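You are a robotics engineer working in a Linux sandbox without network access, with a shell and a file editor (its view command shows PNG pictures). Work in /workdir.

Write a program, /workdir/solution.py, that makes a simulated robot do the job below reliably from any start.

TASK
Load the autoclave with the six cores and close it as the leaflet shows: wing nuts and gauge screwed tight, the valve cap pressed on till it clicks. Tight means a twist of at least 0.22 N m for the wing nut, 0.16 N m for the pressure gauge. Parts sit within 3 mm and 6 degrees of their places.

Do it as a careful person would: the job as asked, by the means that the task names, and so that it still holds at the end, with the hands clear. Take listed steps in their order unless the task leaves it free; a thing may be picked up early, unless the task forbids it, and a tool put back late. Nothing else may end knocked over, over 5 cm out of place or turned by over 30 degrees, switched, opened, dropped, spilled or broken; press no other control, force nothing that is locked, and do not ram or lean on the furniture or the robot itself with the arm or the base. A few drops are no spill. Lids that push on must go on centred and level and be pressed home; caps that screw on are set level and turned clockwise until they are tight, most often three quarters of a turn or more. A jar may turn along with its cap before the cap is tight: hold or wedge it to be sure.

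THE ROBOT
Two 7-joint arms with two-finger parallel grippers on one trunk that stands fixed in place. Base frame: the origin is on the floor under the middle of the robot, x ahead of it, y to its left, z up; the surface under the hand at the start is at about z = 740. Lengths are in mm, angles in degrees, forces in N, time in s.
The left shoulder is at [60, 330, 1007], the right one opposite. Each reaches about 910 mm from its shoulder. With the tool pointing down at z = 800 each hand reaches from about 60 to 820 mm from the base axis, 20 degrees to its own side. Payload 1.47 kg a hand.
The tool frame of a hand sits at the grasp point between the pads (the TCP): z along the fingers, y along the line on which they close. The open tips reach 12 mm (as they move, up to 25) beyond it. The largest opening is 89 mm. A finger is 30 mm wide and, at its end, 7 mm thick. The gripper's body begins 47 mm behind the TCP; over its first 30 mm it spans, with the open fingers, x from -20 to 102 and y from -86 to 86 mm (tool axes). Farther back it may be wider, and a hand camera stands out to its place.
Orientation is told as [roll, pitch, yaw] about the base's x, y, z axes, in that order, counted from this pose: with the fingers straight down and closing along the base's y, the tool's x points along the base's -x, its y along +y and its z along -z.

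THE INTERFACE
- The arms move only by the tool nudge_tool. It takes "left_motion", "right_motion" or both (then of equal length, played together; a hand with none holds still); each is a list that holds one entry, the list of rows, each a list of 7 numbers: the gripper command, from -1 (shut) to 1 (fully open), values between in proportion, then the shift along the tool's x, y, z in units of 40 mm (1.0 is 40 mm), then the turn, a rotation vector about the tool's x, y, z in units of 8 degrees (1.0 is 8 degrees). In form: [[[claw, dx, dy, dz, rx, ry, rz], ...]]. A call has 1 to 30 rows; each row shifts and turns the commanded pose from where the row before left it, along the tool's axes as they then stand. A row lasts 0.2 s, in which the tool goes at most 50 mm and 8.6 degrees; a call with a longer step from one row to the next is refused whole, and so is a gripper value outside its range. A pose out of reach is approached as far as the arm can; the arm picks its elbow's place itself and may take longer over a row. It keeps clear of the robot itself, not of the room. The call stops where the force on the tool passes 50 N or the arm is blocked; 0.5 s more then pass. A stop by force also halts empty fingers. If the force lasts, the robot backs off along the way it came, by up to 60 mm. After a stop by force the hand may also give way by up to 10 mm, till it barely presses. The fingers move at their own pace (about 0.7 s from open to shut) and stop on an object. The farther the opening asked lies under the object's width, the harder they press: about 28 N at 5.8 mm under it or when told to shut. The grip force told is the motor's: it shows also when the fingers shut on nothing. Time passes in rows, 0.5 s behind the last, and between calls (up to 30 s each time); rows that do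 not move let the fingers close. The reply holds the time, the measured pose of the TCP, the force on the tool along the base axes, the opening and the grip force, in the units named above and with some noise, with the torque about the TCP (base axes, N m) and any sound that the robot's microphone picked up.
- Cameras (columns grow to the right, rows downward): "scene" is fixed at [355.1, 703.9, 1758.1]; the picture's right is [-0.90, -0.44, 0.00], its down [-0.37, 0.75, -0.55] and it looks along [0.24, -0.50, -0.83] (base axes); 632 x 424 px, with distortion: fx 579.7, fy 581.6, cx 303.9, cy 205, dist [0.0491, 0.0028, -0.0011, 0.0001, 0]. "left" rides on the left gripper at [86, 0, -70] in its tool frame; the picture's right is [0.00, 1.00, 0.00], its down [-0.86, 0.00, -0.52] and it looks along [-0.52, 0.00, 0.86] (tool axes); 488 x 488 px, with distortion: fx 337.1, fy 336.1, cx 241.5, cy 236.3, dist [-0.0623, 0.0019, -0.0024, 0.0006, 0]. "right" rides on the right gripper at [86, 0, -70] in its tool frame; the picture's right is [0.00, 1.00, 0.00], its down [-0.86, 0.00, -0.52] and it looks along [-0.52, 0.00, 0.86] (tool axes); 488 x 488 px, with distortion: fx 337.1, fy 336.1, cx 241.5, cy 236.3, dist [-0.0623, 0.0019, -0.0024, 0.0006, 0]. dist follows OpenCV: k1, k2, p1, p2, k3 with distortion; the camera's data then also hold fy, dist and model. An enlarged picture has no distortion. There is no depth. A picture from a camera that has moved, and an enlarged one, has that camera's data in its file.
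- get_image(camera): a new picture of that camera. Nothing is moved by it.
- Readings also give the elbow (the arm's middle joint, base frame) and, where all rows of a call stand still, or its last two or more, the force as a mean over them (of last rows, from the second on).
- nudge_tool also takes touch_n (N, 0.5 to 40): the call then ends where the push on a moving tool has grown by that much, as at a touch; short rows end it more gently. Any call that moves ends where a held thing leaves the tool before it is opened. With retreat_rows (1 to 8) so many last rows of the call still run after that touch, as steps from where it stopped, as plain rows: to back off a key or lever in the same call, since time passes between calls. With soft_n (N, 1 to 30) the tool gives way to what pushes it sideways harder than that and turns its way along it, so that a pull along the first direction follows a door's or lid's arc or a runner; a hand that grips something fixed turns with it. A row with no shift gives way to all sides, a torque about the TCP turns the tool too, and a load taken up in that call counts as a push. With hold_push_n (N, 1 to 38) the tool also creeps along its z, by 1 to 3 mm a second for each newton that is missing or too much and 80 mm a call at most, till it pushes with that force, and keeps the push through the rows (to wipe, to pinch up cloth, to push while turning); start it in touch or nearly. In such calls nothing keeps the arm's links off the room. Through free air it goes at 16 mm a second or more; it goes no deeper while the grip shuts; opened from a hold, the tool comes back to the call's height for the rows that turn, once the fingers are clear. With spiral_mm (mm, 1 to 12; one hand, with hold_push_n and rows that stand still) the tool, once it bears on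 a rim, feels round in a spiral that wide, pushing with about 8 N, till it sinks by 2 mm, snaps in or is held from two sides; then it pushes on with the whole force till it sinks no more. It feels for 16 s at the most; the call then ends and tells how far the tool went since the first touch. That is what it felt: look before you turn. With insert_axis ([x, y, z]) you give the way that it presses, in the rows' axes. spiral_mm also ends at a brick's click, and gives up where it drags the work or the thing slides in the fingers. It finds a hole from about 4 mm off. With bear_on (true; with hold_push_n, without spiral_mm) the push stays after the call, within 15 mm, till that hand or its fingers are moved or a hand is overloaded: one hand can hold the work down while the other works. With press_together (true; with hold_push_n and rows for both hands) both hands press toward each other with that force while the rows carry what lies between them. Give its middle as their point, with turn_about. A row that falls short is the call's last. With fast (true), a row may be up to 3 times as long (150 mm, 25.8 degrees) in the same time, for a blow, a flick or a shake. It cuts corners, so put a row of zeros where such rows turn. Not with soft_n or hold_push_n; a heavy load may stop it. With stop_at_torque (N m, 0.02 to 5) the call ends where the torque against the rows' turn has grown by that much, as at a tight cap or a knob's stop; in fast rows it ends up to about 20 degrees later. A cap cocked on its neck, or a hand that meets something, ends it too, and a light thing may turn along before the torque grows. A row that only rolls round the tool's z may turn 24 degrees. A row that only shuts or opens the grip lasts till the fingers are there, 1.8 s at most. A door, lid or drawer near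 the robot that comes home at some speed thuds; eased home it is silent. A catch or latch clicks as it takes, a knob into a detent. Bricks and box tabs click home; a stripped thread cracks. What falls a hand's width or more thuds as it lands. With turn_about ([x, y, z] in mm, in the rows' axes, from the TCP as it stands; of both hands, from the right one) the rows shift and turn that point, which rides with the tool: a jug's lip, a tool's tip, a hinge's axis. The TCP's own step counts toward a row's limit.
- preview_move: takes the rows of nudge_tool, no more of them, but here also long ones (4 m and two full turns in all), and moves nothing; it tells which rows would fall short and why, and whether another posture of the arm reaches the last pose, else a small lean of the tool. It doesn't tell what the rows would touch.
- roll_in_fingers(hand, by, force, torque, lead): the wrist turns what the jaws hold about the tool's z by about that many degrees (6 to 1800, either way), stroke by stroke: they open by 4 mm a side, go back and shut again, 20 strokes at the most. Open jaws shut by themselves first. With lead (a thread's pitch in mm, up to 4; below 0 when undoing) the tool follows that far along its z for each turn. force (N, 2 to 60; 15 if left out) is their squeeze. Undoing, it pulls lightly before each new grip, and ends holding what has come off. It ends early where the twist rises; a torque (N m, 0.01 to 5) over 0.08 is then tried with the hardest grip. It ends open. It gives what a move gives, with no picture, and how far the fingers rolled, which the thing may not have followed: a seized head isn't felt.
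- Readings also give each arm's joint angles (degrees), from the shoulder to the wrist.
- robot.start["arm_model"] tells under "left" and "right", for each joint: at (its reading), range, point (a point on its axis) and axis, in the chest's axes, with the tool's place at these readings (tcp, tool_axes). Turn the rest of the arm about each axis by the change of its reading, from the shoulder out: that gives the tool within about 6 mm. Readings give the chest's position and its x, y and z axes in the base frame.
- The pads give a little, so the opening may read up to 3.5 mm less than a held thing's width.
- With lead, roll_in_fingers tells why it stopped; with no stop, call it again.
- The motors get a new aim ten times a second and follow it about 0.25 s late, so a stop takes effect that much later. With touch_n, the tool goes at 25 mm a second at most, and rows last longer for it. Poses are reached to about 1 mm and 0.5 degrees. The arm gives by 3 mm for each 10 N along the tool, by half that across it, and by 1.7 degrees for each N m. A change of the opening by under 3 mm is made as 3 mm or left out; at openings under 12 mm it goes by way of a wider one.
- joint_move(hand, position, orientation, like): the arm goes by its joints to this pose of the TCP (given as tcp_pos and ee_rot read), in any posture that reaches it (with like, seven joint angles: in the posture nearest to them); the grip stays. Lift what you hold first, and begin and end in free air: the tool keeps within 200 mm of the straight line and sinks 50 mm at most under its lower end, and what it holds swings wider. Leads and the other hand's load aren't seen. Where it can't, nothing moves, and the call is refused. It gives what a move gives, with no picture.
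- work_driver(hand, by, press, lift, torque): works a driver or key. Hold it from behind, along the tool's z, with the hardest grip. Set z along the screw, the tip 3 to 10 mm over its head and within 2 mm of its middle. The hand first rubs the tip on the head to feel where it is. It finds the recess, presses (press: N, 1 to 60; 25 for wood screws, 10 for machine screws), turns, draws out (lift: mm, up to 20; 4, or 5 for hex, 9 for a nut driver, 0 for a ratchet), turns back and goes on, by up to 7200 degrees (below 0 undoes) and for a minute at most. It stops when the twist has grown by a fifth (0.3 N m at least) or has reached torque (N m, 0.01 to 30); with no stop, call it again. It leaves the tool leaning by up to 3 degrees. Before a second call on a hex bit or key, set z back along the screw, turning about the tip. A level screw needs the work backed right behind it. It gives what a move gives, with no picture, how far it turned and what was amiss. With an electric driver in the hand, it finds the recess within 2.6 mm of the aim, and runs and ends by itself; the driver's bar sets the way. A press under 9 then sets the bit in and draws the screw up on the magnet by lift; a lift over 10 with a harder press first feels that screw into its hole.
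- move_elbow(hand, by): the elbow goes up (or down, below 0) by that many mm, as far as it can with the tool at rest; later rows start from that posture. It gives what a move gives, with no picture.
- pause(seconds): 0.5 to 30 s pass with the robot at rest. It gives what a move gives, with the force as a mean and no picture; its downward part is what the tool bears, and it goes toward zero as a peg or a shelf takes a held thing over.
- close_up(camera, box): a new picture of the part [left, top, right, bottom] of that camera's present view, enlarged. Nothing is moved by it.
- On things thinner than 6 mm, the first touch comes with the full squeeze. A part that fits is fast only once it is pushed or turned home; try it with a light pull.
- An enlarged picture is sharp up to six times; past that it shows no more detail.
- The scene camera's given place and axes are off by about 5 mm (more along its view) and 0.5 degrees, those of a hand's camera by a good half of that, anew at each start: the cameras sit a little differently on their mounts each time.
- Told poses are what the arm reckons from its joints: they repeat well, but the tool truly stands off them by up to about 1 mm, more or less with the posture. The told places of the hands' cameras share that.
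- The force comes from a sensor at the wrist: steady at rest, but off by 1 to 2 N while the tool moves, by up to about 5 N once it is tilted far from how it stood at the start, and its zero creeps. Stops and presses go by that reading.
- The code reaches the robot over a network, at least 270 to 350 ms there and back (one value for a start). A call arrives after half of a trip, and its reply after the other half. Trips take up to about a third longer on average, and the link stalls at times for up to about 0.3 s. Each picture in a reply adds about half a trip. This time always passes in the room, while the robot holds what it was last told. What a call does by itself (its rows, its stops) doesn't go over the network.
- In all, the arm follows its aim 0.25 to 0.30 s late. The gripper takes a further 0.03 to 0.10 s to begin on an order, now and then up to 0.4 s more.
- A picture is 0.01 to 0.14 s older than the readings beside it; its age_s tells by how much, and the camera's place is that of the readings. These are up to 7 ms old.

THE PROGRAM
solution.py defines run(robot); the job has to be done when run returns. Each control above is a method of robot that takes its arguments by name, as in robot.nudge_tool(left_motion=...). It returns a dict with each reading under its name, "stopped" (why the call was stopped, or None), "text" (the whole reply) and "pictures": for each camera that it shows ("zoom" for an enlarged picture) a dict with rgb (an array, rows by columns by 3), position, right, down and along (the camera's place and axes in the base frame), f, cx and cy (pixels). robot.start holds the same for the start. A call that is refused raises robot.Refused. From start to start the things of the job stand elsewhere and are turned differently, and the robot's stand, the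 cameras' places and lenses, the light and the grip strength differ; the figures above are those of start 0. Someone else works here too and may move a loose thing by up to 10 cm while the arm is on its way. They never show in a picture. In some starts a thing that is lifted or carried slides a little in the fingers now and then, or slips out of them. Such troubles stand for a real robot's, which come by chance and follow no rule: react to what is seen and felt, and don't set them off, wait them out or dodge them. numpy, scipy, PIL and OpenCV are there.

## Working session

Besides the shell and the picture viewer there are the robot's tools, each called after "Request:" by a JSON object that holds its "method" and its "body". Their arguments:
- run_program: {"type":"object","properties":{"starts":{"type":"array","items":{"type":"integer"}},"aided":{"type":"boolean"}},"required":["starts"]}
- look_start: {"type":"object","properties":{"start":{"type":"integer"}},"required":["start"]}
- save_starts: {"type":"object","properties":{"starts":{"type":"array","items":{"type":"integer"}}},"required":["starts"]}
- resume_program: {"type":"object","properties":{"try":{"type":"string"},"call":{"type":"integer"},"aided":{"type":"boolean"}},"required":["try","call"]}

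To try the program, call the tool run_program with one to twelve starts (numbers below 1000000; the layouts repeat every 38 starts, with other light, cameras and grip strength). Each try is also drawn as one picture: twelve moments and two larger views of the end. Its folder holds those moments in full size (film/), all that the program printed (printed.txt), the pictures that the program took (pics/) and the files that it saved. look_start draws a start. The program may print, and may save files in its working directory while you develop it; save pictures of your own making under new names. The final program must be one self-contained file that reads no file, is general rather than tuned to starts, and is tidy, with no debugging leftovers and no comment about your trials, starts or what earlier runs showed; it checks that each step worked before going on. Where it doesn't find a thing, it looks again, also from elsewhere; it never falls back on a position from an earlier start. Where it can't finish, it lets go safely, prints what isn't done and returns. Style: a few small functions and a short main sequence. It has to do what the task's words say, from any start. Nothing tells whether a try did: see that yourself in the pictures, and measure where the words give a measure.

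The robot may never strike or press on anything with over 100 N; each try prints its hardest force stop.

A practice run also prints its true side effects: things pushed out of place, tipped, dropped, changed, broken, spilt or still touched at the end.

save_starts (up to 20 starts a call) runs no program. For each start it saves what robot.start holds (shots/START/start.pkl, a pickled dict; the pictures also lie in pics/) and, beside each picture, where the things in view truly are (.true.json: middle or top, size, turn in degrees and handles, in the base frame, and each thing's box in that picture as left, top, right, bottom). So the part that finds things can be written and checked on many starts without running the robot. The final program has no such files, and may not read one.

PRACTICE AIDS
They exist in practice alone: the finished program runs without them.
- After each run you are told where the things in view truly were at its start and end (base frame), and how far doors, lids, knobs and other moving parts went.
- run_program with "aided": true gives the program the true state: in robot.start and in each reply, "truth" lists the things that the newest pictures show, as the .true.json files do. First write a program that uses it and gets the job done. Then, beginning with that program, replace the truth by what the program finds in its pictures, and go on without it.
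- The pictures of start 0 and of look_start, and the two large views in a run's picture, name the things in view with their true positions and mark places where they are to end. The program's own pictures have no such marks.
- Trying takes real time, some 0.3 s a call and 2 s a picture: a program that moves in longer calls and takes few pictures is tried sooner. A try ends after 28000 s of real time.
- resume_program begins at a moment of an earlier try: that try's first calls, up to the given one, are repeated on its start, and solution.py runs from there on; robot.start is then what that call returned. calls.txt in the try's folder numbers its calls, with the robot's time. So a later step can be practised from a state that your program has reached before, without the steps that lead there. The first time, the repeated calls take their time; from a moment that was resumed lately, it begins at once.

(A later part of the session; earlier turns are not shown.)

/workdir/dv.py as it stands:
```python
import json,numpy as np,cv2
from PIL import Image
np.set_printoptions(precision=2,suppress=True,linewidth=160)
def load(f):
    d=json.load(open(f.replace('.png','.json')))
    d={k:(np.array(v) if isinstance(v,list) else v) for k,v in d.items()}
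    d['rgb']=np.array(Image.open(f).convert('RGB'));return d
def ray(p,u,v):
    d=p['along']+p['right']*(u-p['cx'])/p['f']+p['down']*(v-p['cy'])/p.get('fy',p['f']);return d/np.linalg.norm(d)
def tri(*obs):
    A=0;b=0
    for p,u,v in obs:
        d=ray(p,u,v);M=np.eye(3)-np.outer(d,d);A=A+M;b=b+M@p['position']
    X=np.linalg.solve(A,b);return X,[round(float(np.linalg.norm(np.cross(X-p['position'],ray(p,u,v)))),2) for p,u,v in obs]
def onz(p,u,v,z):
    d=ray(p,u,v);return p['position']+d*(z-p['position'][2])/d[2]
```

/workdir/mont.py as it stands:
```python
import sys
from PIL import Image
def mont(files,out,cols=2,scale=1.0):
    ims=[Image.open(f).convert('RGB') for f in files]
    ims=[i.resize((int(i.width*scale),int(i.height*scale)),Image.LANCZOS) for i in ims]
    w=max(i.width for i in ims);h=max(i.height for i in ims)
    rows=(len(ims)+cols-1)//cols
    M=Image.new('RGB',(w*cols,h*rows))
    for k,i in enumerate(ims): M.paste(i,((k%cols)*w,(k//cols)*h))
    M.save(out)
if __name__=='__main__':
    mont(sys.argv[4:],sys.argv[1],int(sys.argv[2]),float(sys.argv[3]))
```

```bash
cd /workdir; cat src/i_steps.py src/x_dev.py src/y9.py; cat tr.sh ck.sh lg.sh
```

```text
# ---------------------------------------------------------------- fastening

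Thread = namedtuple("Thread", "pitch home tips thickness opening torque")
THREADS = {NUT: Thread(1.25, 19, 16, 4, 48, 0.4), GAUGE: Thread(1.5, 40, 40, 22, 64, 0.34)}


def overhead(bench, point):
    """The arm that reaches the point from the most nearly upright, and its pose there at the end of a stroke."""
    options = []
    for arm, lean in product(bench.arms, (0, 1.5, 3, 5)):
        bearing = heading(point - arm.shoulder)
        end = pose(point, turn(polar(lean, bearing - 90)) @ pointing(bearing + 90)) @ pose([0, 0, -tip_reach(4)])
        ease = np.interp(arm.solve(end)[1][0], [-99, -6, 15], [-93, 0, 3])
        options.append((ease - 2 * lean + (arm is bench.working), arm, end))
    return max(options, key=lambda option: option[0])[1:]


def tighten(arm, limit, torque):
    """Creeps round by up to so many degrees; tells whether the twist, read at rest, got this high."""
    while limit > 0:
        before = arm.aim
        if arm.move(before @ spin(25), twist=1, stop_at_torque=max(0.05, torque - max(0, arm.torque[2]))):
            show(arm, "    creep")  #D
            for _ in range(4):
                arm.move(arm.aim @ spin(1), rest=2)
                log("    twist", round(torque, 2), arm.torque, arm.width)  #D
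                if arm.torque[2] >= torque:
                    return True
        limit -= max(4, wrap(heading(before[:3, 1]) - heading(arm.aim[:3, 1])))
        log("    crept", round(limit), arm.torque, arm.width)  #D
    return False


def screw(bench, kind, seat, tight):
    """Turns a part by its flat faces, half a turn at a time, until it is nearly home or tight. Its seat follows."""
    thread = THREADS[kind]
    arm, end = overhead(bench, apply(bench.pot @ seat, [0, 0, thread.tips]))
    left, arm.opening = wrap(heading((bench.pot @ seat)[:3, 0]) - heading(end[:3, 1]), 180) + 90, thread.opening
    glide(bench, arm, end @ spin(-left))
    if lower(arm, end @ spin(-left)) > 3:
        raise Trouble(f"the hand does not get down to the {kind.name}")
    rubs = False
    for _ in range(24):
        start, zero = arm.aim, arm.torque[2]
        arm.grip(0)
        if abs(arm.width - thread.thickness) > 2.5:
            raise Trouble(f"the jaws have missed the {kind.name}")
        free = min(left, (seat[2, 3] - thread.home) / thread.pitch * 360 - 60)
        if free > 5 and not rubs:
            rubs = arm.move(start @ spin(free / 2), start @ spin(free), twist=12, stop_at_torque=0.12)
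            done = not tight and (rubs or free < left)
        else:
            done = not tight or tighten(arm, left - 10, zero + thread.torque)
        stroke = wrap(heading(start[:3, 1]) - heading(arm.aim[:3, 1]) - 90) + 90
        sunk = min(thread.pitch * stroke / 360, seat[2, 3] - thread.home)
        seat[:], left, arm.opening = raised(seat, -sunk) @ spin(-stroke), left - stroke, thread.opening
        show(arm, f"  stroke {stroke:.0f} z {seat[2, 3]:.2f}")  #D
        if done:
            log("  screwed", kind.name, tight, desc(seat), "to go", round((seat[2, 3] - thread.home) / thread.pitch * 360))  #D
            arm.move(arm.aim, raised(arm.aim, kind.shape.corners[:, 2].max() - thread.tips + 12), step=6)
            return
        end, back = raised(end, -sunk), 180 * (left < 40)
        arm.move(arm.aim, *[end @ spin(-left - back * share) for share in (0, 0.5, 1)], twist=23.5)
        left += back
    raise Trouble(f"the {kind.name} does not get tight")


def press(bench, kind, seat):
    """Presses the cap home with the shut finger tips, which keep clear of the gauge."""
    frame, heard = bench.pot @ seat, "".join(arm.heard for arm in bench.arms)
    outward = heading(frame[:3, 3] - bench.pot[:3, 3])
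    top = apply(frame, [0, 0, 23 + tip_reach(0)]) + polar(7, outward)
    tools = np.array([pose(top, pointing(outward + yaw)) for yaw in (0, 180)])
    arm, tool = tips_over(bench, tools, np.ones(2, bool))
    arm.heard = heard
    if not 0.5 < lower(arm, tool) < 7:
        raise Trouble(f"the {kind.name} is not felt on the valve")
    zero = arm.force[2]
    for _ in range(14):
        arm.move(raised(arm.aim, -2), step=1, rest=2)
        show(arm, "  press")  #D
        clicked = "snap" in arm.heard or "click" in arm.heard
        if arm.force[2] - zero > (15 if clicked else 36):
            break
    arm.move(raised(arm.aim, 60), step=10)
    if not clicked:
        raise Trouble(f"the {kind.name} has not clicked")


# ---------------------------------------------------------------- the steps

def check(bench, kind, seat, least):
    """Looks at a seat from two sides; returns the pose of the part on it, or None. Both are in the pot's axes."""
    views, radius = [], kind.shape.radius + (55 if kind is CORE else 15)
    for leans in ((16, 26, 8), (-14, -7, 0)):
        goal = bench.pot @ seat
        views.append(watch(bench, bench.working, middle(kind, goal), 230, radius, (180, 130, 230, 100, 260), leans=leans))
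        refit_pot(bench, bench.working, (kind.shape, goal))
        views[-1].rebase(bench.pot)
    frame, share = best_fit(views, kind, list(seat @ np.array(standing(180) if kind in THREADS else standing())), 0.9)
    log("  check", kind.name, desc(frame), "seat", desc(seat), round(share, 2))  #D
    for view in views: drawn(view, (kind.shape, frame), name=f"check{views.index(view)}_" + kind.name)  #D
    empty = fit(views, RING, seat, (1, 1, 0.1, 0.1, 0.1, 0.1), 2)[1] - 0.1 if kind is CORE else 0
    log("    empty", empty)  #D
    if share < (max(0.45, empty) if kind is CORE else least) or frame[2, 3] < seat[2, 3] - 3:
        return None
    if kind is CORE:
        refit_tray(bench, views, frame)
    return frame


def refit_tray(bench, views, core):
    """Follows the tray that was put in last, which a core may have nudged."""
    shape, seat = [entry for entry in bench.fitted if entry[0] is not CORE.shape][-1]
    for view in views:
        view.blockers = [entry for entry in view.blockers if entry[0] is not shape] + [(CORE.shape, core)]
    frame, share = fit(views, shape, seat, (1, 1, 0.03, 0.05, 0.05, 2), 2)
    log("  tray", desc(seat), "->", desc(frame), round(share, 2), "core in tray", apply(inverse(frame), core[:3, 3]))  #D
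    if share > 0.4:
        seat[:] = frame


def sits(frame, seats):
    """Whether a part in this pose is in its place."""
    askew = np.abs(wrap(heading(frame[:3, 0]) - heading(seats[:, :3, 0].T))).min()
    return apart(frame, seats[0]) < 2.8 and frame[2, 3] - seats[0, 2, 3] < 3 and slant(frame) < 5.5 and askew < 4


def persist(step, bench, kind, *details):
    """Repeats a step that runs into trouble, each time a little differently."""
    bench.doubt, bench.relays, bench.near = 0, 0, None
    while True:
        try:
            return step(bench, kind, *details)
        except (Trouble, bench.robot.Refused) as trouble:
            log("TROUBLE", trouble)  #D
            bench.doubt, bench.near = bench.doubt + 0.3, bench.working.pose[:3, 3]
            let_go(bench.working)
            if bench.doubt > 1.3: raise Lost(trouble)  #D
            if bench.doubt > 3:
                raise Lost(trouble) from None


def install(bench, kind, seats, base=np.eye(4)):
    """Fetches a part and sets it on one of the seats on the base. That and the pose returned are in the pot's axes."""
    if EMPTY and not bench.doubt and sum(s is kind.shape for s, _ in bench.fitted) in (0, 1, 3): log("EMPTY", check(bench, kind, base @ seats[0], 0.6) is None)  #D
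    frame = check(bench, kind, base @ seats[0], 0.58) if bench.doubt else None
    for _ in range(7):
        placed, goals = True, base @ seats
        if frame is not None and sits(frame, goals):
            seat = pose([*frame[:2, 3], goals[0, 2, 3]]) @ spin(heading(frame[:3, 0]))
            bench.fitted.append((kind.shape, seat))
            keep(bench)  #D
            return seat
        if frame is not None and kind is CORE and slant(frame) < 25:
            coax(bench, bench.pot @ frame, bench.pot @ goals[0])
        else:
            frame = find(bench, kind, bench.near) if frame is None else bench.pot @ frame
            goal, placed = carry(bench, kind, frame, bench.pot @ goals)
            bench.near = middle(kind, goal)
        frame = check(bench, kind, goals[0], 0.5) if placed else None
    raise Trouble(f"the {kind.name} does not go into its place")


def load_tray(bench, kind, seat, level):
    """Puts a tray into the pot and a core into each of its rings. Returns the tray's pose."""
    tray = persist(install, bench, kind, seat @ kind.turns)
    for ring in RINGS:
        persist(install, bench, CORE, pose(ring + level * UP) @ ANY_TURN, tray)
    return tray


def load_cores(bench):
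    carrier = load_tray(bench, CARRIER, pose(-80 * UP), 4)
    load_tray(bench, SHELF, pose([*carrier[:2, 3], -46]), 3)


def cover_pot(bench):
    persist(install, bench, SEAL, ANY_TURN)
    persist(install, bench, LID, pose(8 * UP) @ spin(-90) @ LID.turns)
    for stud in STUDS:
        persist(install, bench, WASHER, pose(stud + 14 * UP) @ ANY_TURN)


def fasten_nuts(bench):
    """Runs each nut down, and only then tightens them crosswise, so that the lid stays level."""
    nuts = []
    for stud in STUDS:
        nuts.append(persist(install, bench, NUT, pose(stud + 26.5 * UP) @ ANY_TURN))
        persist(screw, bench, NUT, nuts[-1], False)
    for nut in nuts[::2] + nuts[1::2]:
        persist(screw, bench, NUT, nut, True)


def fit_gauge(bench):
    persist(screw, bench, GAUGE, persist(install, bench, GAUGE, pose(44.5 * UP) @ ANY_TURN), True)


def fit_cap(bench):
    persist(press, bench, CAP, persist(install, bench, CAP, pose(polar(36, -90, 20.5)) @ ANY_TURN))


def run(robot):
    bench = Bench(robot)
    steps = {"finding the pot": find_pot, "loading the cores": load_cores, "seal, lid and washers": cover_pot,
             "wing nuts": fasten_nuts, "gauge": fit_gauge, "valve cap": fit_cap}
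    try:
        for name, step in list(steps.items()):
            step(bench)
            del steps[name]
    except (Lost, robot.Refused) as reason:
        log("LOST", reason)  #D
        print(f"Not done: {'; '.join(steps)} ({reason}).")
    else:
        print("The autoclave is loaded and closed.")
    bench.working.park()


import pickle,os,glob,json,time
EMPTY=False;LOG=open('log.txt','w');SHOT=[0];ROB=[None]
np.set_printoptions(precision=2,suppress=True,linewidth=200)
def log(*a): print(f'{ROB[0].n if ROB[0] else 0:4d}',*[round(x,2) if isinstance(x,float) else x for x in a],file=LOG,flush=True)
def desc(T):
    return f"[{T[0,3]:.1f} {T[1,3]:.1f} {T[2,3]:.1f} sl{slant(T):.1f}@{heading(T[:3,2]):.0f} hx{heading(T[:3,0]):.1f}]"
def show(a,t=''):
    log(t,a.name,desc(a.pose),'err',a.pose[:3,3]-a.aim[:3,3],'w',a.width,'F',a.force,'T',a.torque,*[l[:300].replace("the force on the tool changed by as much as was asked; the commanded pose now lies on the row's line, as far along as the tool got",'TOUCH') for l in a.text.split('\n') if not l.startswith(('left_','right_','chest','left joints','right joints','stops so far'))])
class Counted:
    """counts calls, keeps the last reply"""
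    def __init__(s,robot):
        s.r=robot;s.n=0;s.start=dict(robot.start);s.Refused=robot.Refused;s.last=robot.start;ROB[0]=s
        if 'arm_model' not in s.start: s.start['arm_model']=pickle.load(open('/workdir/shots/0/start.pkl','rb'))['arm_model']
    def __getattr__(s,k):
        def f(**kw):
            s.n+=1;r=getattr(s.r,k)(**kw);s.last=r
            for l in r['text'].split('\n'):
                if any(w in l for w in ('sound','heard','thud','click','crack','left the','slip')): log('   !!',l[:200])
            return r
        return f
def drawn(v,*sf,name=None):
    im=v.rgb.astype(np.uint8).copy()
    for s,f in sf:
        for u in v.project(apply(f,s.outline(v,f)[0])): cv2.circle(im,tuple(np.round(u*16).astype(int).tolist()),12,(0,255,0),-1,cv2.LINE_AA,4)
    n=f'{ROB[0].n:04d}_{name}'.replace(' ','');cv2.putText(im,n,(5,22),0,.7,(255,255,0),2)
    cv2.imwrite(n+'.jpg',im[...,::-1])
def truths(robot,*names):
    for t in robot.last.get('truth',[]):
        if not names or any(n in t['name'] for n in names): log('   truth',t['name'],t['centre'],t['yaw'],t['tilt'],t['foot_top_z'])
def keep(bench,name='bench'):
    """state for resumed experiments"""
    pickle.dump(dict(pot=bench.pot,fitted=[([k.name for k in KINDS if k.shape is s][0],f) for s,f in bench.fitted],ground=bench.ground.astype(np.uint16),bulky=bench.bulky,top=bench.top,working=bench.working.name,
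        arms=[(a.mount,a.tint,a.opening,a.aim) for a in bench.arms]),open(f'{name}{ROB[0].n}.pkl','wb'))
def restore(bench,path):
    D=pickle.load(open(path,'rb'));bench.pot=D['pot'];bench.fitted=[({k.name:k for k in KINDS}[n].shape,f) for n,f in D['fitted']]
    bench.ground=D['ground'].astype(np.float32);bench.bulky=D['bulky'];bench.top=D.get('top',bench.top);bench.working=[a for a in bench.arms if a.name==D['working']][0]
    for a,x in zip(bench.arms,D['arms']): a.mount,a.tint,a.opening,a.aim=x


whole=run
def run(robot):
    whole(Counted(robot))
#!/bin/bash
# tr.sh run : only the unusual things of a run
echo "== $1"; grep -E "TROUBLE|LOST|!!|BLOCKED|drag |relay|refused|UNWIND|coaxed|check |set: |nothing" /workdir/runs/$1/log.txt | sed -E -e 's/ part \[.*//' -e 's/ seat \[[^]]*\]//' -e 's/ tool \[.*//' -e 's/sl([0-9.]+)@-?[0-9]+/sl\1/' -e 's/(UNWIND).*/\1/' -e 's/err \[.*T \[[^]]*\]//' -e 's/relay \[([0-9.-]+) ([0-9.-]+) [0-9.]+ (sl[0-9]+).*/relay \1 \2 \3/' -e 's/!! stopped in row.*//' -e 's/ hx[-0-9.]+//' | awk '{ if ($2=="set:") {n++; g=g" "$6; next} if (n>1) printf "  tries:%s\n",g; n=0; g=""; if ($2=="check" && $NF>=0.66) next; if (NF>1) {$1=$1; print substr($0,1,'${2:-150}')} }'
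#!/bin/bash
# ck.sh run : checks, troubles, sets in short
grep -E "check |empty|EMPTY|TROUBLE|set: |LOST|!!|screwed|BLOCKED|drag |relay|refused|UNWIND" /workdir/runs/$1/log.txt | sed -E -e 's/ part \[.*//' -e 's/ seat \[[^]]*\]//' -e 's/ tool \[.*//' -e 's/sl([0-9.]+)@-?[0-9]+/sl\1/' | awk '{ if ($2=="empty") {printf " e%s",$3} else if ($2=="EMPTY") {printf " EMPTY=%s",$3} else if ($2=="set:") {if (last!="set") printf "\n%s set",$1; printf " %s/%s",$4,$6} else {$1=$1; printf "\n%s",substr($0,1,150)}; last=($2=="set:")?"set":"" }'; echo
#!/bin/bash
# lg.sh run [grep -v pattern] : compact log
sed -e 's/clock: //' -e 's/stopped in row [0-9]* ([a-z]* hand): //' -e 's/; the commanded pose is now the measured one//' -e 's/the torque grew by the amount asked/TORQUE/' /workdir/runs/$1/log.txt | grep -v -E "${2:-^$}" | cut -c1-${3:-220}
```

```bash
cd /workdir; ls runs | tail -8; ./lg.sh 041_start19 '    off|miss|firm|steer' 260 | awk '$1>=470' | head -60; sed -n '485,510p' runs/041_start19/calls.txt | cut -c1-260
```

```text
038_start4
039_start3
040_start2
040_start7
041_start12
041_start19
041_start40
041_start9
 470   in hand [-6.1 -0.9 21.5 sl170.1@-180 hx-179.9] -> [-6.0 -0.8 21.5 sl170.1@180 hx-179.9] 0.88
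 471   pot [646.7 -39.7 840.5 sl0.1@168 hx-0.4] 0.87
 474   set: rise 4.3 gap 17.2 part [694.5 5.9 871.8 sl0.1@-31 hx-101.3] goal [693.6 6.6 854.6 sl0.1@168 hx-101.4] left [697.2 15.2 892.0 sl170.1@-101 hx78.8] err [0. 0. 0.] w 19.7 F [-0.7  0.   0.3] T [ 0.    0.04 -0.01] 864.9 TOUCH
 477   in hand [-6.0 -0.8 21.5 sl170.1@180 hx-179.9] -> [-5.7 -1.1 21.5 sl170.0@179 hx-179.9] 0.87
 478   pot [646.5 -39.7 840.4 sl0.2@171 hx-0.4] 0.88
 483   set: rise 4.3 gap 3.3 part [692.7 6.4 857.8 sl0.6@155 hx-101.5] goal [693.4 6.7 854.5 sl0.2@171 hx-101.4] left [695.4 15.4 878.0 sl169.9@-98 hx78.4] err [0. 0. 0.] w 19.7 F [ 0.  -0.1  0.9] T [ 0.   -0.02  0.01] 875.5 TOUCH
 491 BLOCKED [ 20.7  66.5  17.1  17.5  -7.2  94.5 101.7] left [692.7 17.6 951.3 sl171.1@-102 hx75.0] err [0. 0. 0.] w 88.7 F [-0.1 -0.1 -0.6] T [0.02 0.   0.01] 886.0 left hand out of reach, approached as far as the arm can: row 2 (row 2: the arm is stretched;
 491 TROUBLE the hand's move was cut short
 495 BLOCKED [ 20.2  61.2  16.8  20.4  -6.5  96.6 100.6] left [682.0 22.2 991.9 sl171.3@-99 hx73.3] err [0. 0. 0.] w 88.7 F [-0.3 -0.2  0.1] T [ 0.03 -0.04  0.01] 891.4 left hand out of reach, approached as far as the arm can: row 2 (row 2: the arm is stretche
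 495 TROUBLE the hand's move was cut short
 499 BLOCKED [19.5 52.1 12.8 30.7 -2.3 95.3 98.9] left [667.5 29.6 1027.7 sl171.8@-99 hx71.9] err [0. 0. 0.] w 88.7 F [-0.1  0.1  0.4] T [ 0.01 -0.01  0.01] 896.3 left hand out of reach, approached as far as the arm can: row 2 (row 2: the arm is stretched; sho
 499 TROUBLE the hand's move was cut short
 503 BLOCKED [ 21.3  55.2  11.2  20.9  -2.1 102.2  97.7] left [658.3 33.6 1047.7 sl172.5@-101 hx70.6] err [0. 0. 0.] w 88.7 F [-0.3  0.   0.4] T [ 0.01 -0.03  0.01] 901.3 left hand out of reach, approached as far as the arm can: row 2 (row 2: the arm is stretc
 503 TROUBLE the hand's move was cut short
 507 BLOCKED [ 21.1  51.6  11.   21.1  -1.8 105.5  96.6] left [642.2 42.3 1083.8 sl172.7@-99 hx69.2] err [0. 0. 0.] w 88.7 F [-0.2  0.1  0. ] T [-0.01 -0.03  0.01] 906.3 left hand out of reach, approached as far as the arm can: row 2 (row 2: the arm is stretch
 507 TROUBLE the hand's move was cut short
 510 LOST the hand's move was cut short
485 877.9 s nudge_tool
486 879.2 s nudge_tool
487 880.4 s nudge_tool
488 881.7 s nudge_tool
489 883.3 s nudge_tool
490 884.5 s nudge_tool
491 886.0 s nudge_tool
492 887.0 s nudge_tool
493 888.6 s nudge_tool
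494 889.9 s nudge_tool
495 891.4 s nudge_tool
496 892.4 s nudge_tool
497 893.6 s nudge_tool
498 894.9 s nudge_tool
499 896.3 s nudge_tool
500 897.4 s nudge_tool
501 898.6 s nudge_tool
502 899.8 s nudge_tool
503 901.3 s nudge_tool
504 902.3 s nudge_tool
505 903.5 s nudge_tool
506 904.9 s nudge_tool
507 906.3 s nudge_tool
508 907.4 s nudge_tool
509 908.6 s nudge_tool
510 910.1 s nudge_tool
```

```bash
cd /workdir; grep BLOCKED runs/041_start19/log.txt | cut -c150-700; echo; grep -E "BLOCKED|refused|UNWIND|ELBOW" runs/041_start40/log.txt runs/041_start9/log.txt runs/041_start12/log.txt | cut -c1-520 | sed 's/runs.041_//' | head -70
```

```text
 0.   0.01] clock: 886.0 left hand out of reach, approached as far as the arm can: row 2 (row 2: the arm is stretched; short by 1.0 mm and 4.0 degrees)
 -0.04  0.01] clock: 891.4 left hand out of reach, approached as far as the arm can: row 2 (row 2: the arm is stretched; short by 1.0 mm and 6.0 degrees)
  0.01] clock: 896.3 left hand out of reach, approached as far as the arm can: row 2 (row 2: the arm is stretched; short by 1.0 mm and 6.0 degrees)
01 -0.03  0.01] clock: 901.3 left hand out of reach, approached as far as the arm can: row 2 (row 2: the arm is stretched; short by 1.0 mm and 6.0 degrees)
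1 -0.03  0.01] clock: 906.3 left hand out of reach, approached as far as the arm can: row 2 (row 2: the arm is stretched; short by 2.0 mm and 6.0 degrees)

start40/log.txt: 106 ELBOW [103.  -23.8 -74.6 145.4  35.2  12.8 -98.5] [  94.3  -14.2  -65.8  142.8   55.5   19.6 -113. ] [-0.05 -0.6  -0.04] None
start40/log.txt: 114 ELBOW [ 39.9 -33.9 -68.4 156.1  -5.6  25.9 -64.1] [ 17.8 -19.  -41.6 154.6  32.   30.1 -91.3] [-0.4  -0.04 -0.07] None
start40/log.txt: 199 ELBOW [-77.6 -26.6  77.2 154.8  27.4  37.4  81.6] [-56.7 -12.1  52.5 155.9  -0.3  33.6 102. ] [ 0.18 -0.14  0.55] None
start40/log.txt: 225 ELBOW [-10.3  32.6  52.7 112.7 -45.5  47.3  69.5] [ 31.5  20.8   5.8 115.3 -14.2  37.   49.3] [0.1 0.  0. ] None
start40/log.txt: 419 ELBOW [-18.6 -30.   78.3 149.1   2.6  24.4  64.8] [  2.  -11.8  54.7 147.  -37.1  30.3  93.7] [-0.5  -0.52 -0.17] None
start40/log.txt: 464 ELBOW [-39.3   4.1  53.6 135.3 -53.5  39.  103. ] [-39.3   4.1  53.6 135.3 -53.5  39.  103. ] [-0.86 -0.47  0.43] None
start40/log.txt: 468 ELBOW [-51.8  27.8  52.6 112.2 -22.7  54.3  73.3] [-31.4  20.2  29.2 113.   -7.9  51.5  63.1] [ 0.09  1.06 -0.23] None
start40/log.txt: 784 ELBOW [ 70.6  -9.1 -54.5 145.3  40.7  31.3 -96.2] [ 70.6  -9.1 -54.5 145.3  40.7  31.3 -96.2] [-0.6  -0.02 -0.87] None
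start40/log.txt: 814 ELBOW [  0.5 -41.9  69.3 159.6  19.5  28.2  55.3] [ 56.3 -18.3   5.3 156.9 -47.3  37.7 103.3] [-1.04 -0.06 -0.07] None
start40/log.txt: 838 ELBOW [ 126.7  -43.9 -110.6  135.6   20.7   55.9 -121.5] [ 153.1  -22.8 -137.8  133.1   44.5   69.  -140.1] [-0.5  0.5  0.7] None
start40/log.txt: 838 UNWIND [ 153.1  -22.8 -137.8  133.1   44.5   69.  -140.1] (array([[  13.31,   17.62,    0.44,  131.56,   54.7 ,   79.38, -147.69]]), array([2.31]))
start40/log.txt: 844 ELBOW [  2.  -43.   68.2 160.5  20.6  29.   54.8] [ 43.  -21.   18.7 158.8 -40.4  34.8  98.5] [ 0.4  -0.38  0.63] None
start40/log.txt:1001 ELBOW [-35.2 -53.7  65.7 158.1  19.8  65.6  98.8] [ 10.7 -25.5  18.1 158.1 -20.   65.5 134.5] [ 0.67 -0.91 -0.47] None
start40/log.txt:1015 ELBOW [ 56.7 -46.1 -61.2 171.9 -63.7  58.  -95.5] [  30.4  -30.5  -31.   174.8  -42.    40.  -110.5] [-0.09  0.24 -0.02] None
start40/log.txt:1030 ELBOW [  42.8   30.4  -50.2  108.7  171.1  -38.9 -105.6] [ 18.8  22.7 -16.2 111.1 144.9 -43.2 -81.9] [-0.54  0.28  0.13] None
start40/log.txt:1030 UNWIND [ 18.8  22.7 -16.2 111.1 144.9 -43.2 -81.9] (array([[ -6.04,  -1.35,  -0.35, 139.92, -49.26,  36.87, 101.43]]), array([29.75]))
start40/log.txt:1056 ELBOW [ -16.4    9.2   55.5  110.3   -8.7   65.3 -126.1] [ -16.3    9.3   55.4  110.2   -8.7   65.4 -126. ] [-1.3 -0.1  0.1] None
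start40/log.txt:1061 ELBOW [-23.  -69.   69.5 147.4  55.4  40.4  27.4] [ 31.2 -25.6  18.3 148.7 -44.6  33.6  99.6] [ 0.5  -0.41  0.2 ] None
start40/log.txt:1120 UNWIND [ 22.1  46.6 -34.  141.4 -42.7 -75.5  18.3] (array([[  -0.79,   16.26,    0.86,  142.13,  136.84,   40.85, -163.23]]), array([-13.23]))
start40/log.txt:1122 refused [330.0 -480.0 1020.0 sl180.0@0 hx-30.0] [ 30.3  -1.5 -47.8 138.6 -85.8 -39.6  51.8] it found no way there; nothing moved
start40/log.txt:1123 refused [450.0 -330.0 1100.0 sl180.0@0 hx-0.0] [ 30.3  -1.5 -47.8 138.6 -85.8 -39.6  51.8] it found no way there; nothing moved
start40/log.txt:1124 refused [330.0 -480.0 1020.0 sl180.0@0 hx-30.0] [ 30.3  -1.5 -47.8 138.6 -85.8 -39.6  51.8] it found no way there; nothing moved
start40/log.txt:1125 refused [450.0 -330.0 1100.0 sl180.0@0 hx-80.0] [ 30.3  -1.5 -47.8 138.6 -85.8 -39.6  51.8] it found no way there; nothing moved
start40/log.txt:1126 refused [330.0 -480.0 1020.0 sl180.0@0 hx-30.0] [ 30.3  -1.5 -47.8 138.6 -85.8 -39.6  51.8] it found no way there; nothing moved
start40/log.txt:1127 refused [450.0 -330.0 1100.0 sl180.0@0 hx80.0] [ 30.3  -1.5 -47.8 138.6 -85.8 -39.6  51.8] it found no way there; nothing moved
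start40/log.txt:1128 refused [330.0 -480.0 1020.0 sl180.0@0 hx-30.0] [ 30.3  -1.5 -47.8 138.6 -85.8 -39.6  51.8] it found no way there; nothing moved
start40/log.txt:1129 refused [600.0 -330.0 1100.0 sl180.0@0 hx-0.0] [ 30.3  -1.5 -47.8 138.6 -85.8 -39.6  51.8] it found no way there; nothing moved
start40/log.txt:1131 BLOCKED [-161.3  -48.8  160.7   53.2 -175.5  -94.8  147.3] right [520.4 -276.5 961.8 sl162.1@-142 hx36.1] err [0. 0. 0.] w 38.0 F [ 1.   0.7 -0.8] T [-0.12  0.2   0.01] clock: 2266.7 right hand out of reach, approached as far as the arm can: row 12 (row 12: joint 5, 6 at its end (1 is at the shoulder); short by 21.0 mm and 4.0 degrees)
start40/log.txt:1133 ELBOW [-161.3  -48.8  160.6   53.2 -175.4  -94.9  147.3] [-161.3  -48.8  160.6   53.2 -175.4  -94.9  147.3] [-0.3  0.1 -0.3] None
start40/log.txt:1133 UNWIND [-161.3  -48.8  160.6   53.2 -175.4  -94.9  147.3] (array([[ 10.78,  12.04,  -0.08, 101.41,  -8.03,  82.8 , -23.32]]), array([59.92]))
start40/log.txt:1135 refused [330.0 -480.0 1020.0 sl180.0@0 hx-30.0] [-161.2  -48.5  160.4   53.4 -175.3  -95.   147.2] it found no way there; nothing moved
start40/log.txt:1137 refused [450.0 -330.0 1100.0 sl180.0@0 hx-0.0] [-161.2  -48.6  160.4   53.2 -175.3  -95.2  147.1] it found no way there; nothing moved
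start40/log.txt:1139 refused [330.0 -480.0 1020.0 sl180.0@0 hx-30.0] [-161.1  -48.1  160.2   53.8 -175.3  -95.1  147.1] it found no way there; nothing moved
start40/log.txt:1141 refused [450.0 -330.0 1100.0 sl180.0@0 hx-80.0] [-161.2  -47.6  160.2   54.  -175.   -94.9  146.8] it found no way there; nothing moved
start40/log.txt:1143 refused [330.0 -480.0 1020.0 sl180.0@0 hx-30.0] [-160.7  -47.   159.9   54.8 -175.2  -94.4  147. ] it found no way there; nothing moved
start40/log.txt:1145 refused [450.0 -330.0 1100.0 sl180.0@0 hx80.0] [-160.7  -47.1  159.7   54.4 -175.1  -94.8  146.9] it found no way there; nothing moved
start40/log.txt:1147 refused [330.0 -480.0 1020.0 sl180.0@0 hx-30.0] [-160.6  -46.6  159.5   54.8 -175.1  -94.9  146.8] it found no way there; nothing moved
start40/log.txt:1149 refused [600.0 -330.0 1100.0 sl180.0@0 hx-0.0] [-160.4  -46.4  159.3   54.9 -175.   -95.1  146.8] it found no way there; nothing moved
start40/log.txt:1158 UNWIND [-48.2  33.7  36.5 151.4 -37.5 -44.7 -18. ] (array([[   0.42,    7.87,    0.6 ,  143.8 ,  131.92,   35.97, -155.98]]), array([-5.98]))
start40/log.txt:1165 ELBOW [-33.1 -31.4  71.5 138.1  -2.5  21.5  68.3] [ -4.2 -12.7  44.2 135.2 -44.5  30.   98.5] [ 0.48 -0.27 -0.04] None
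start40/log.txt:1187 BLOCKED [ 46.3  73.3  25.4  22.5 -28.8  77.7 -88.3] left [545.9 -249.0 861.8 sl170.4@-28 hx-144.3] err [0. 0. 0.] w 38.0 F [ 0.3  0.4 -0.4] T [-0.06  0.03  0.  ] clock: 2372.8 left hand out of reach, approached as far as the arm can: row 3 (row 3: the arm is stretched; short by 2.0 mm and 4.0 degrees)
start40/log.txt:1197 BLOCKED [ 47.7  83.9  -2.5  -3.2   3.1  90.5 -92.9] left [551.4 -216.8 885.7 sl171.2@-51 hx-140.8] err [0. 0. 0.] w 88.8 F [0.5 0.6 0. ] T [-0.09  0.06  0.01] clock: 2396.7 left hand out of reach, approached as far as the arm can: row 3 (row 3: joint 4 at its end (1 is at the shoulder); short by 18.0 mm and 4.0 degrees)
start40/log.txt:1213 ELBOW [-33.8   6.5  59.  134.  -55.6  40.6 104.2] [-33.8   6.5  59.  134.  -55.6  40.6 104.2] [ 0.65  0.32 -0.17] None
start40/log.txt:1217 ELBOW [-47.8  31.   59.1 107.1 -26.3  60.9  72.9] [ -8.8  18.3  13.3 108.1  -0.9  56.4  55.4] [-0.71 -0.    0.51] None
start9/log.txt:  79 ELBOW [ 67.1 -39.8 -70.6 157.6 -17.8  27.1 -55.8] [ 32.7 -18.6 -29.2 156.   37.6  32.1 -95.8] [-0.32  0.05  0.63] None
start9/log.txt: 147 ELBOW [ -10.2   30.6   57.1  107.9  -41.6   54.7 -111.2] [   1.9   23.7   41.6  108.9  -30.6   49.8 -117.9] [-0.39  0.37 -0.9 ] None
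start9/log.txt: 198 ELBOW [-10.4  29.9  53.1 106.4 -17.4  53.5 -65.1] [  7.6  22.6  31.5 106.8  -2.4  51.7 -75.3] [-0.75  0.27 -0.3 ] None
start9/log.txt: 203 ELBOW [ -1.2   0.2  51.3 137.9 -74.9  29.9 126.7] [ -1.2   0.2  51.3 137.9 -74.9  29.9 126.7] [-0.11 -0.23  0.24] None
start9/log.txt: 253 ELBOW [ -2.3 -37.7  73.8 154.8  16.2  26.   56.2] [ 34.2 -14.9  31.1 152.7 -40.   32.1  96.8] [-0.64  0.36  0.13] None
start9/log.txt: 306 ELBOW [-50.9 -31.5  66.1 164.3  32.2  39.4  89.4] [-13.3 -17.   20.  165.6  -5.9  34.6 116.6] [-0.78  0.34  0.19] None
start9/log.txt: 353 ELBOW [-21.6 -21.5  69.1 157.8  36.6  35.5  49.1] [ -0.5 -12.6  45.4 159.2  18.2  30.7  62.4] [ 0.65 -0.53 -0.23] None
start9/log.txt: 373 ELBOW [-17.   -1.8  52.  128.5   2.1  35.6  -1.2] [-17.   -1.8  52.  128.5   2.1  35.6  -1.2] [-1.1  -0.24  0.26] None
start9/log.txt: 403 ELBOW [ -35.5   -9.9   62.1  138.8   75.9   39.1 -124.2] [ -35.5   -9.9   62.1  138.8   75.9   39.1 -124.2] [-0.8   0.02 -0.47] None
start9/log.txt: 408 ELBOW [-62.9 -36.8  91.7 118.6  51.3  51.7 -34.2] [-92.9  -6.5 131.3 122.1   8.   36.5  -5.5] [ 0.05  0.19 -0.07] None
start9/log.txt: 408 UNWIND [-92.9  -6.5 131.3 122.1   8.   36.5  -5.5] (array([[ 39.23,   4.35,  -0.  , 122.18,  -0.29,  36.17,   0.46]]), array([28.34]))
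start9/log.txt: 439 ELBOW [ 97.8 -32.4 -71.4 144.7   3.9  16.4 -71.9] [  76.8  -15.8  -49.   141.6   46.5   24.5 -103. ] [ 0.09 -1.22  0.44] None
start9/log.txt: 461 BLOCKED [ -9.3  28.2  43.2  94.7 -21.4  65.1  91.1] right [578.4 -78.9 924.5 sl179.4@-13 hx-51.5] err [0. 0. 0.] w 0.0 F [0.  0.1 0.3] T [-0.02 -0.01  0.02] clock: 826.5 heard: thud stopped in row 7 (right hand): the held thing left the tool; the commanded pose is now the measured one
start9/log.txt: 470 ELBOW [ -6.7 -18.5  52.7 139.1 -36.9  25.7  94.5] [  4.9 -14.6  42.  138.2 -45.1  28.9 100.2] [-0.46  0.04  0.32] None
start9/log.txt: 481 ELBOW [ 90.   31.5 -63.6 121.9   1.1  27.7  62.7] [ 68.5  19.8 -41.  120.8 -27.8  30.9  83. ] [ 0.67 -0.02 -0.27] None
start9/log.txt: 521 ELBOW [ 56.  -31.2 -52.1 152.9 -26.4  53.   73.2] [ 19.5 -20.5 -15.4 154.1  -2.8  48.3  54.5] [-0.27  0.34 -0.35] None
start9/log.txt: 625 ELBOW [ 94.4   2.4 -50.3 117.1   2.7  44.2  -2.1] [ 94.4   2.4 -50.3 117.1   2.7  44.2  -2.1] [0.2  0.06 0.04] None
start9/log.txt: 671 ELBOW [-18.7  39.7  79.9 100.7 -40.2  75.4 -89.1] [  26.7   13.9   18.5  103.2   -4.4   64.  -112.9] [-1.12 -0.34  0.16] None
start9/log.txt: 685 ELBOW [-42.2 -42.9  70.6 150.7  12.8  59.7 102.1] [ -7.9 -18.3  36.3 150.3 -18.7  61.3 129.2] [-0.21  0.1   0.13] None
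start9/log.txt: 748 ELBOW [ 64.   -5.2 -68.1 153.4  19.3  58.   25.1] [ 64.   -5.1 -68.2 153.3  19.4  58.   25. ] [-0.76 -0.24 -0.72] None
start9/log.txt: 763 ELBOW [132.2  53.9 -93.8 124.6  46.4  31.   33.8] [127.3   4.9 -80.5 124.2 -49.6  32.6 101. ] [ 0.43 -0.24 -0.2 ] None
start9/log.txt: 763 UNWIND [127.3   4.9 -80.5 124.2 -49.6  32.6 101. ] (array([[ 48.82,   1.04,  -0.41, 123.45, -55.51,  36.03, 104.48]]), array([28.06]))
start9/log.txt: 815 ELBOW [-32.7 -42.4  55.6 166.1   9.4  30.9  64.2] [ -5.8 -29.1  21.3 164.6 -32.6  35.4  94. ] [-1.97  0.89  0.33] None
start9/log.txt: 868 ELBOW [-57.2 -23.  113.5 106.8 159.2 -38.  -94.2] [-91.6 -12.1 159.5 110.1 132.1 -45.7 -71.2] [-0.36 -0.08  0.01] None
start9/log.txt: 868 UNWIND [-91.6 -12.1 159.5 110.1 132.1 -45.7 -71.2] (array([[ 56.83, -11.52,  -0.21, 136.64, -56.34,  37.34, 106.74]]), array([30.69]))
start9/log.txt: 960 ELBOW [-22.4 -68.4  69.7 148.   55.1  39.2  27.9] [ 19.9 -28.5  28.7 150.  -36.8  29.6  94.1] [-0.37 -0.15 -0.1 ] None
```

```bash
cd /workdir; ./lg.sh 041_start40 '    off|miss|firm|steer|ELBOW|  pot ' 230 | awk '$1>=150 && $1<=290'; ls runs/041_start40/*.jpg | awk -F/ '{print $3}' | awk -F_ '$1>=150 && $1<=290' | tr '\n' ' '
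```

```text
 155     level [28.8 -0.4 -75.2 sl0.3@-162 hx2.9] 0.54 loose [0.66, 0.67, 0.73, 0.63, 0.55, 0.63, 0.64, 0.66, 0.74, 0.63, 0.56, 0.57]
 155   check core [25.4 -1.6 -75.8 sl9.5@21 hx2.8] seat [28.9 -0.3 -76.0 sl0.0@0 hx0.0] 0.74
 155     empty 0.64
 155   tray [0.8 -0.3 -80.0 sl0.0@0 hx0.0] -> [0.7 -0.3 -80.0 sl0.1@132 hx0.1] 0.92 core in tray [24.69 -1.34  4.21]
 160   coaxed left [525.4 9.7 814.1 sl171.0@-4 hx-1.0] err [-2.79 -2.68  3.22] w 0.0 F [-7.5  1.3  5.3] T [-0.05 -0.1  -0.1 ] 281.9
 165   coaxed left [523.6 8.3 814.0 sl171.4@-1 hx-1.3] err [-4.22 -3.15  0.6 ] w 0.0 F [-10.1   1.    6.9] T [-0.09 -0.04 -0.14] 292.0
 170   coaxed left [524.5 8.2 814.1 sl171.0@-2 hx-1.7] err [-3.82 -3.35  0.5 ] w 0.0 F [-9.8  1.9  6.6] T [-0.14 -0.1  -0.16] 302.3
 180     level [30.1 -2.1 -75.4 sl0.2@141 hx-0.9] 0.6 loose [0.66, 0.64, 0.62, 0.61, 0.64, 0.63, 0.64, 0.63, 0.64, 0.61, 0.59, 0.66]
 180   check core [30.1 -2.1 -75.4 sl0.2@141 hx-0.9] seat [28.8 -0.2 -76.0 sl0.1@132 hx0.1] 0.6
 180     empty 0.68
 183 inspect core [526.4   10.22 776.29] nothing
 186 inspect core [377.52 406.43 752.  ] score 0.92 [377.5 407.4 740.0 sl0.0@0 hx0.0]
 189   fit [377.2 406.9 740.0 sl0.2@131 hx2.1] 0.9
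 189 plan core left cost 4.01 of 84 direct tool [381.7 392.1 781.4 sl170.0@107 hx107.1] in part [15.5 0.0 41.5 sl170.0@180 hx180.0]
 192   hover [377.8 406.8 739.7 sl0.2@-54 hx1.9] 0.96
 197   shut left [382.9 391.9 782.0 sl170.0@107 hx106.8] err [ 0.48 -0.04  0.85] w 27.5 F [-0.18  0.14  0.77] T [-0.01  0.03  0.  ] 353.5
 202   in hand [8.1 -0.5 44.4 sl170.0@0 hx179.7] -> [5.6 -0.3 44.3 sl169.9@-5 hx179.7] 0.88
 206   set: rise 11.3 gap 23.4 part [526.4 9.6 787.4 sl0.1@-13 hx-178.0] goal [526.2 10.4 764.0 sl0.1@121 hx-178.1] left [513.3 8.2 830.1 sl170.1@7 hx1.5] err [0. 0. 0.] w 27.5 F [-0.3  0.2  1.1] T [ 0.03 -0.03  0.  ] 370.2 TOUCH
 209   in hand [5.6 -0.3 44.3 sl169.9@-5 hx179.7] -> [5.4 -0.9 44.3 sl170.0@2 hx179.7] 0.41
 212   set: rise 11.3 gap 23.1 part [528.3 10.9 787.5 sl0.2@-169 hx-178.5] goal [526.3 10.5 764.4 sl0.1@134 hx-178.2] left [515.2 10.0 830.2 sl169.8@-1 hx1.2] err [0. 0. 0.] w 27.5 F [-0.2  0.1  0.6] T [ 0.    0.01 -0.01] 376.3 TO
 215   in hand [5.4 -0.9 44.3 sl170.0@2 hx179.7] -> [5.6 -0.6 44.3 sl170.0@-1 hx179.7] 0.38
 219   set: rise 11.3 gap 23.2 part [524.6 10.1 787.5 sl0.1@-130 hx-178.0] goal [526.2 10.5 764.3 sl0.1@139 hx-178.1] left [511.4 8.9 830.2 sl169.9@3 hx1.6] err [0. 0. 0.] w 27.5 F [-0.3  0.4  0.8] T [-0.02 -0.03 -0.01] 383.5 TOUC
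 222   in hand [5.6 -0.6 44.3 sl170.0@-1 hx179.7] -> [5.7 -0.6 44.3 sl170.0@-2 hx179.7] 0.48
 229 TROUBLE the core does not go down
 241     level [29.7 -2.3 -74.9 sl0.1@87 hx1.8] 0.6 loose [0.6, 0.62, 0.61, 0.61, 0.6, 0.6, 0.63, 0.63, 0.59, 0.62, 0.6, 0.6]
 241   check core [29.7 -2.3 -74.9 sl0.1@87 hx1.8] seat [28.8 -0.2 -76.0 sl0.1@132 hx0.1] 0.6
 241     empty 0.46
 241   tray [0.7 -0.3 -80.0 sl0.1@132 hx0.1] -> [2.0 -1.3 -80.1 sl0.1@124 hx-0.8] 0.91 core in tray [27.76 -0.59  5.14]
 244 inspect core [387.52 340.43 752.  ] score 0.94 [387.5 341.4 740.0 sl0.0@0 hx0.0]
 247   fit [386.5 341.3 739.9 sl0.3@110 hx-1.3] 0.85
 247 plan core left cost 4.98 of 84 direct tool [374.6 334.8 782.6 sl175.0@29 hx28.7] in part [13.5 0.0 42.7 sl175.0@180 hx180.0]
 250   hover [386.7 340.7 739.9 sl0.2@-160 hx-0.5] 0.92
 255   shut left [374.7 334.5 782.5 sl174.7@31 hx28.9] err [-0.11  0.34 -0.13] w 27.9 F [0.12 0.15 0.33] T [-0.03  0.    0.  ] 455.9
 259   in hand [9.5 0.5 43.7 sl174.7@-2 hx-179.8] -> [10.7 -0.1 43.7 sl174.8@-1 hx-179.8] 0.86
 267   set: rise 14.4 gap 7.3 part [486.5 33.8 771.3 sl0.1@84 hx-73.8] goal [486.2 34.0 764.0 sl0.1@122 hx-74.0] left [490.8 19.9 813.8 sl174.9@108 hx106.4] err [0. 0. 0.] w 27.9 F [1.2 0.1 0.4] T [-0.01  0.05  0.02] 476.1 TOUCH
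 279     level [-12.0 23.2 -77.1 sl0.1@-4 hx0.1] 0.78 loose [0.8, 0.66, 0.79, 0.81, 0.66, 0.56, 0.79, 0.66, 0.78, 0.83, 0.66, 0.5]
 279   check core [-12.0 23.2 -77.1 sl0.1@-4 hx0.1] seat [-11.8 23.2 -76.1 sl0.1@124 hx-0.8] 0.78
 279     empty 0.53
 279   tray [2.0 -1.3 -80.1 sl0.1@124 hx-0.8] -> [2.0 -1.4 -80.1 sl0.1@157 hx-0.8] 0.91 core in tray [-14.3   24.36   3.01]
 282 inspect core [443.52 502.43 752.  ] score 0.92 [442.5 500.4 740.0 sl0.0@0 hx0.0]
 285   fit [442.8 500.2 740.0 sl0.2@128 hx-1.8] 0.89
 285 plan core left cost 4.47 of 84 direct tool [429.2 492.9 781.5 sl170.0@28 hx28.2] in part [15.5 0.0 41.5 sl170.0@-180 hx-180.0]
 288   hover [442.8 500.0 739.6 sl0.2@-139 hx-0.8] 0.91
0155_check0_core.jpg 0155_check1_core.jpg 0180_check0_core.jpg 0180_check1_core.jpg 0183_none_core.jpg 0189_look_core.jpg 0192_hover_core.jpg 0202_hand_core.jpg 0209_hand_core.jpg 0215_hand_core.jpg 0222_hand_core.jpg 0241_check0_core.jpg 0241_check1_core.jpg 0247_look_core.jpg 0250_hover_core.jpg 0259_hand_core.jpg 0279_check0_core.jpg 0279_check1_core.jpg 0285_look_core.jpg 0288_hover_core.jpg 
```

```bash
cd /workdir; python3 -c "
import pickle,numpy as np
np.set_printoptions(precision=1,suppress=True,linewidth=200)
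for s in (0,1,2,7):
    m=pickle.load(open(f'shots/{s}/start.pkl','rb'))['arm_model']['left']
    P=np.array(m['point']);print(s,np.linalg.norm(np.diff(np.vstack([P,m['tcp']]),axis=0),axis=1),np.array(m['at']))
print(np.array(m['range']).T)
"
```

```text
0 [  0.  293.   52.5 351.2   0.  123.2 149.8] [  51.9  -29.4  -16.8  115.9   -8.1   92.6 -143.2]
1 [  0.  293.   52.5 351.2   0.  123.2 149.8] [  53.7  -21.7  -16.3  112.8   -6.    88.2 -141.3]
2 [  0.  293.   52.5 351.1   0.  123.2 149.8] [  60.8  -25.8  -22.2  115.2   -9.4   89.  -139.2]
7 [  0.  293.   52.5 351.2   0.  123.2 149.8] [  54.8  -23.9  -17.8  118.5   -7.2   84.5 -140.9]
[[-175. -116. -175.   -3. -175.  -95. -175.]
 [ 175.  118.  175.  181.  175.  178.  175.]]
```

```bash
cd /workdir; rm -f v/a.png; R=runs/041_start40; python3 mont.py v/a.png 3 0.66 $R/0155_check0_core.jpg $R/0180_check0_core.jpg $R/0241_check0_core.jpg $R/0155_check1_core.jpg $R/0180_check1_core.jpg $R/0241_check1_core.jpg; python3 -c "
from PIL import Image; print(Image.open('/workdir/v/a.png').size)"
```

```text
(966, 644)
```

View /workdir/v/a.png

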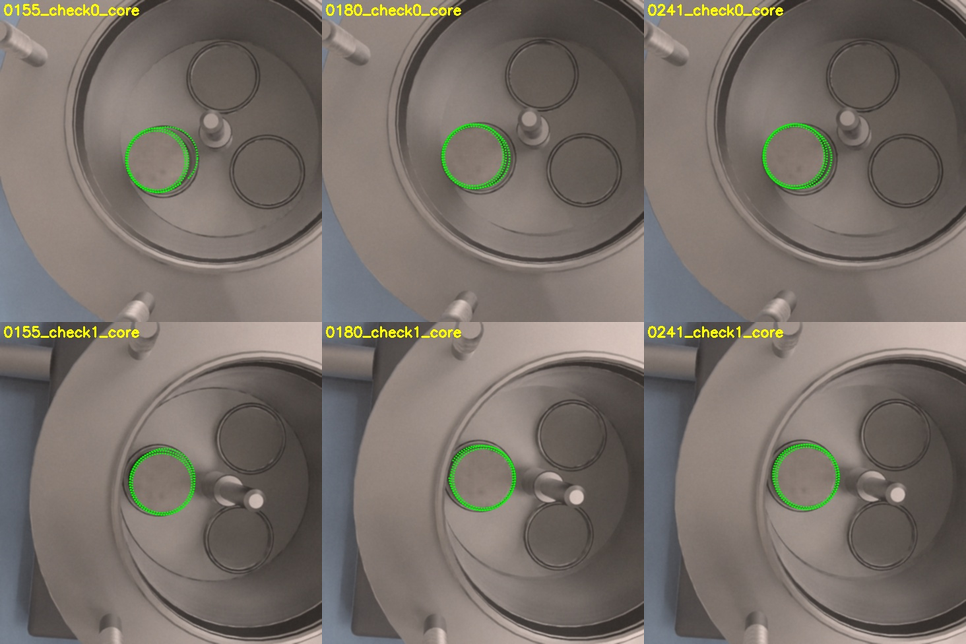

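```bash
cd /workdir; cat dvo.py | head -40; ls runs/041_start40 | grep -v jpg | head -20; ls runs/041_start40/pics | head -5; grep -c "check core" runs/03[3-9]*/log.txt runs/04*/log.txt; grep -h -B4 EMPTY runs/03[5-9]*/log.txt | grep -E "check core|empty|EMPTY" | cut -c1-120 | head -40
```

```text
from core import *
import glob,pickle,json
from dv import load
from vis import save
np.set_printoptions(precision=2,suppress=True,linewidth=180)
def V(run,i,mount=np.eye(4)):
    f=glob.glob(f'runs/{run:03d}_*/pics/{i:03d}_*.png')[0];v=View(load(f),mount);v.raw=load(f)['rgb'];return v
def draw(v,*sf,k=1):
    im=cv2.resize(getattr(v,'raw',v.rgb).astype(np.uint8),None,fx=k,fy=k,interpolation=cv2.INTER_CUBIC)
    for s,f in sf:
        for u in v.project(apply(f,s.outline(v,f)[0])):
            cv2.circle(im,tuple(np.round(((u+.5)*k-.5)*16).astype(int).tolist()),9,(0,255,0),-1,cv2.LINE_AA,4)
    return im
def desc(T): return f"[{T[0,3]:.2f} {T[1,3]:.2f} {T[2,3]:.2f} yaw {heading(T[:3,0]):.2f} slant {slant(T):.2f}]"
def vec(T): return np.r_[T[:3,3],Rotation.from_matrix(T[:3,:3]).as_rotvec(degrees=True)]
class Fake: mount=np.eye(4)
bench1065.pkl
bench110.pkl
bench1269.pkl
bench1502.pkl
bench1567.pkl
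bench241.pkl
bench279.pkl
bench325.pkl
bench379.pkl
bench413.pkl
bench452.pkl
bench565.pkl
bench598.pkl
bench634.pkl
bench670.pkl
bench707.pkl
bench744.pkl
bench780.pkl
bench876.pkl
bench954.pkl
000_left.json
000_left.png
000_right.json
000_right.png
000_scene.json
runs/033_start10/log.txt:6
runs/033_start8/log.txt:6
runs/034_start0/log.txt:0
runs/034_start8/log.txt:0
runs/035_start1/log.txt:10
runs/035_start6/log.txt:6
runs/036_start39/log.txt:9
runs/036_start44/log.txt:4
runs/037_start44/log.txt:4
runs/037_start77/log.txt:12
runs/038_start3/log.txt:9
runs/038_start4/log.txt:9
runs/039_start3/log.txt:0
runs/040_start2/log.txt:8
runs/040_start7/log.txt:8
runs/041_start12/log.txt:7
runs/041_start19/log.txt:6
runs/041_start40/log.txt:8
runs/041_start9/log.txt:6
  87 EMPTY None
 161   check core [27.9 -1.5 -78.2 sl0.0@142 hx-5.3] seat [28.5 -1.5 -76.0 sl0.0@0 hx0.9] 0.56
 161 EMPTY [[  1.     0.09  -0.    27.9 ]
 211   check core [-14.5 22.2 -85.5 sl0.1@139 hx2.1] seat [-14.2 22.2 -76.1 sl0.1@141 hx0.9] 0.48
 211 EMPTY None
 306   check core [-13.1 -24.2 -84.8 sl0.1@-95 hx0.9] seat [-12.9 -24.3 -76.1 sl0.1@-93 hx-1.8] 0.47
 306 EMPTY None
  84 EMPTY None
 127   check core [28.0 0.1 -78.7 sl0.0@83 hx-3.6] seat [28.3 0.4 -76.0 sl0.0@0 hx0.3] 0.54
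 127 EMPTY [[  1.     0.06   0.    27.96]
  83     empty 0
  83 EMPTY True
 126   check core [28.0 1.4 -78.9 sl0.0@47 hx-4.9] seat [28.3 1.9 -76.0 sl0.0@0 hx0.4] 0.61
 126     empty 0.89
 126 EMPTY True
 179   check core [-14.1 25.7 -85.4 sl0.1@150 hx-0.3] seat [-13.9 26.0 -76.0 sl0.0@162 hx0.3] 0.56
 179     empty 0.85
 179 EMPTY True
 268     empty 0
 268 EMPTY True
 313   check core [28.2 0.8 -52.7 sl0.0@179 hx1.1] seat [28.3 1.4 -43.0 sl0.0@0 hx-0.6] 0.56
 313     empty 0.79
 313 EMPTY True
 430     empty 0
 430 EMPTY True
 476     empty 0
 476 EMPTY True
 518     empty 0
 518 EMPTY False
 579     empty 0
 579 EMPTY True
 673     empty 0
 673 EMPTY True
 721     empty 0
 721 EMPTY True
 877     empty 0
 877 EMPTY True
  83     empty 0
  83 EMPTY True
 124   check core [29.3 -1.1 -78.6 sl0.0@108 hx-4.3] seat [29.5 -1.1 -76.0 sl0.0@0 hx-0.2] 0.6
```

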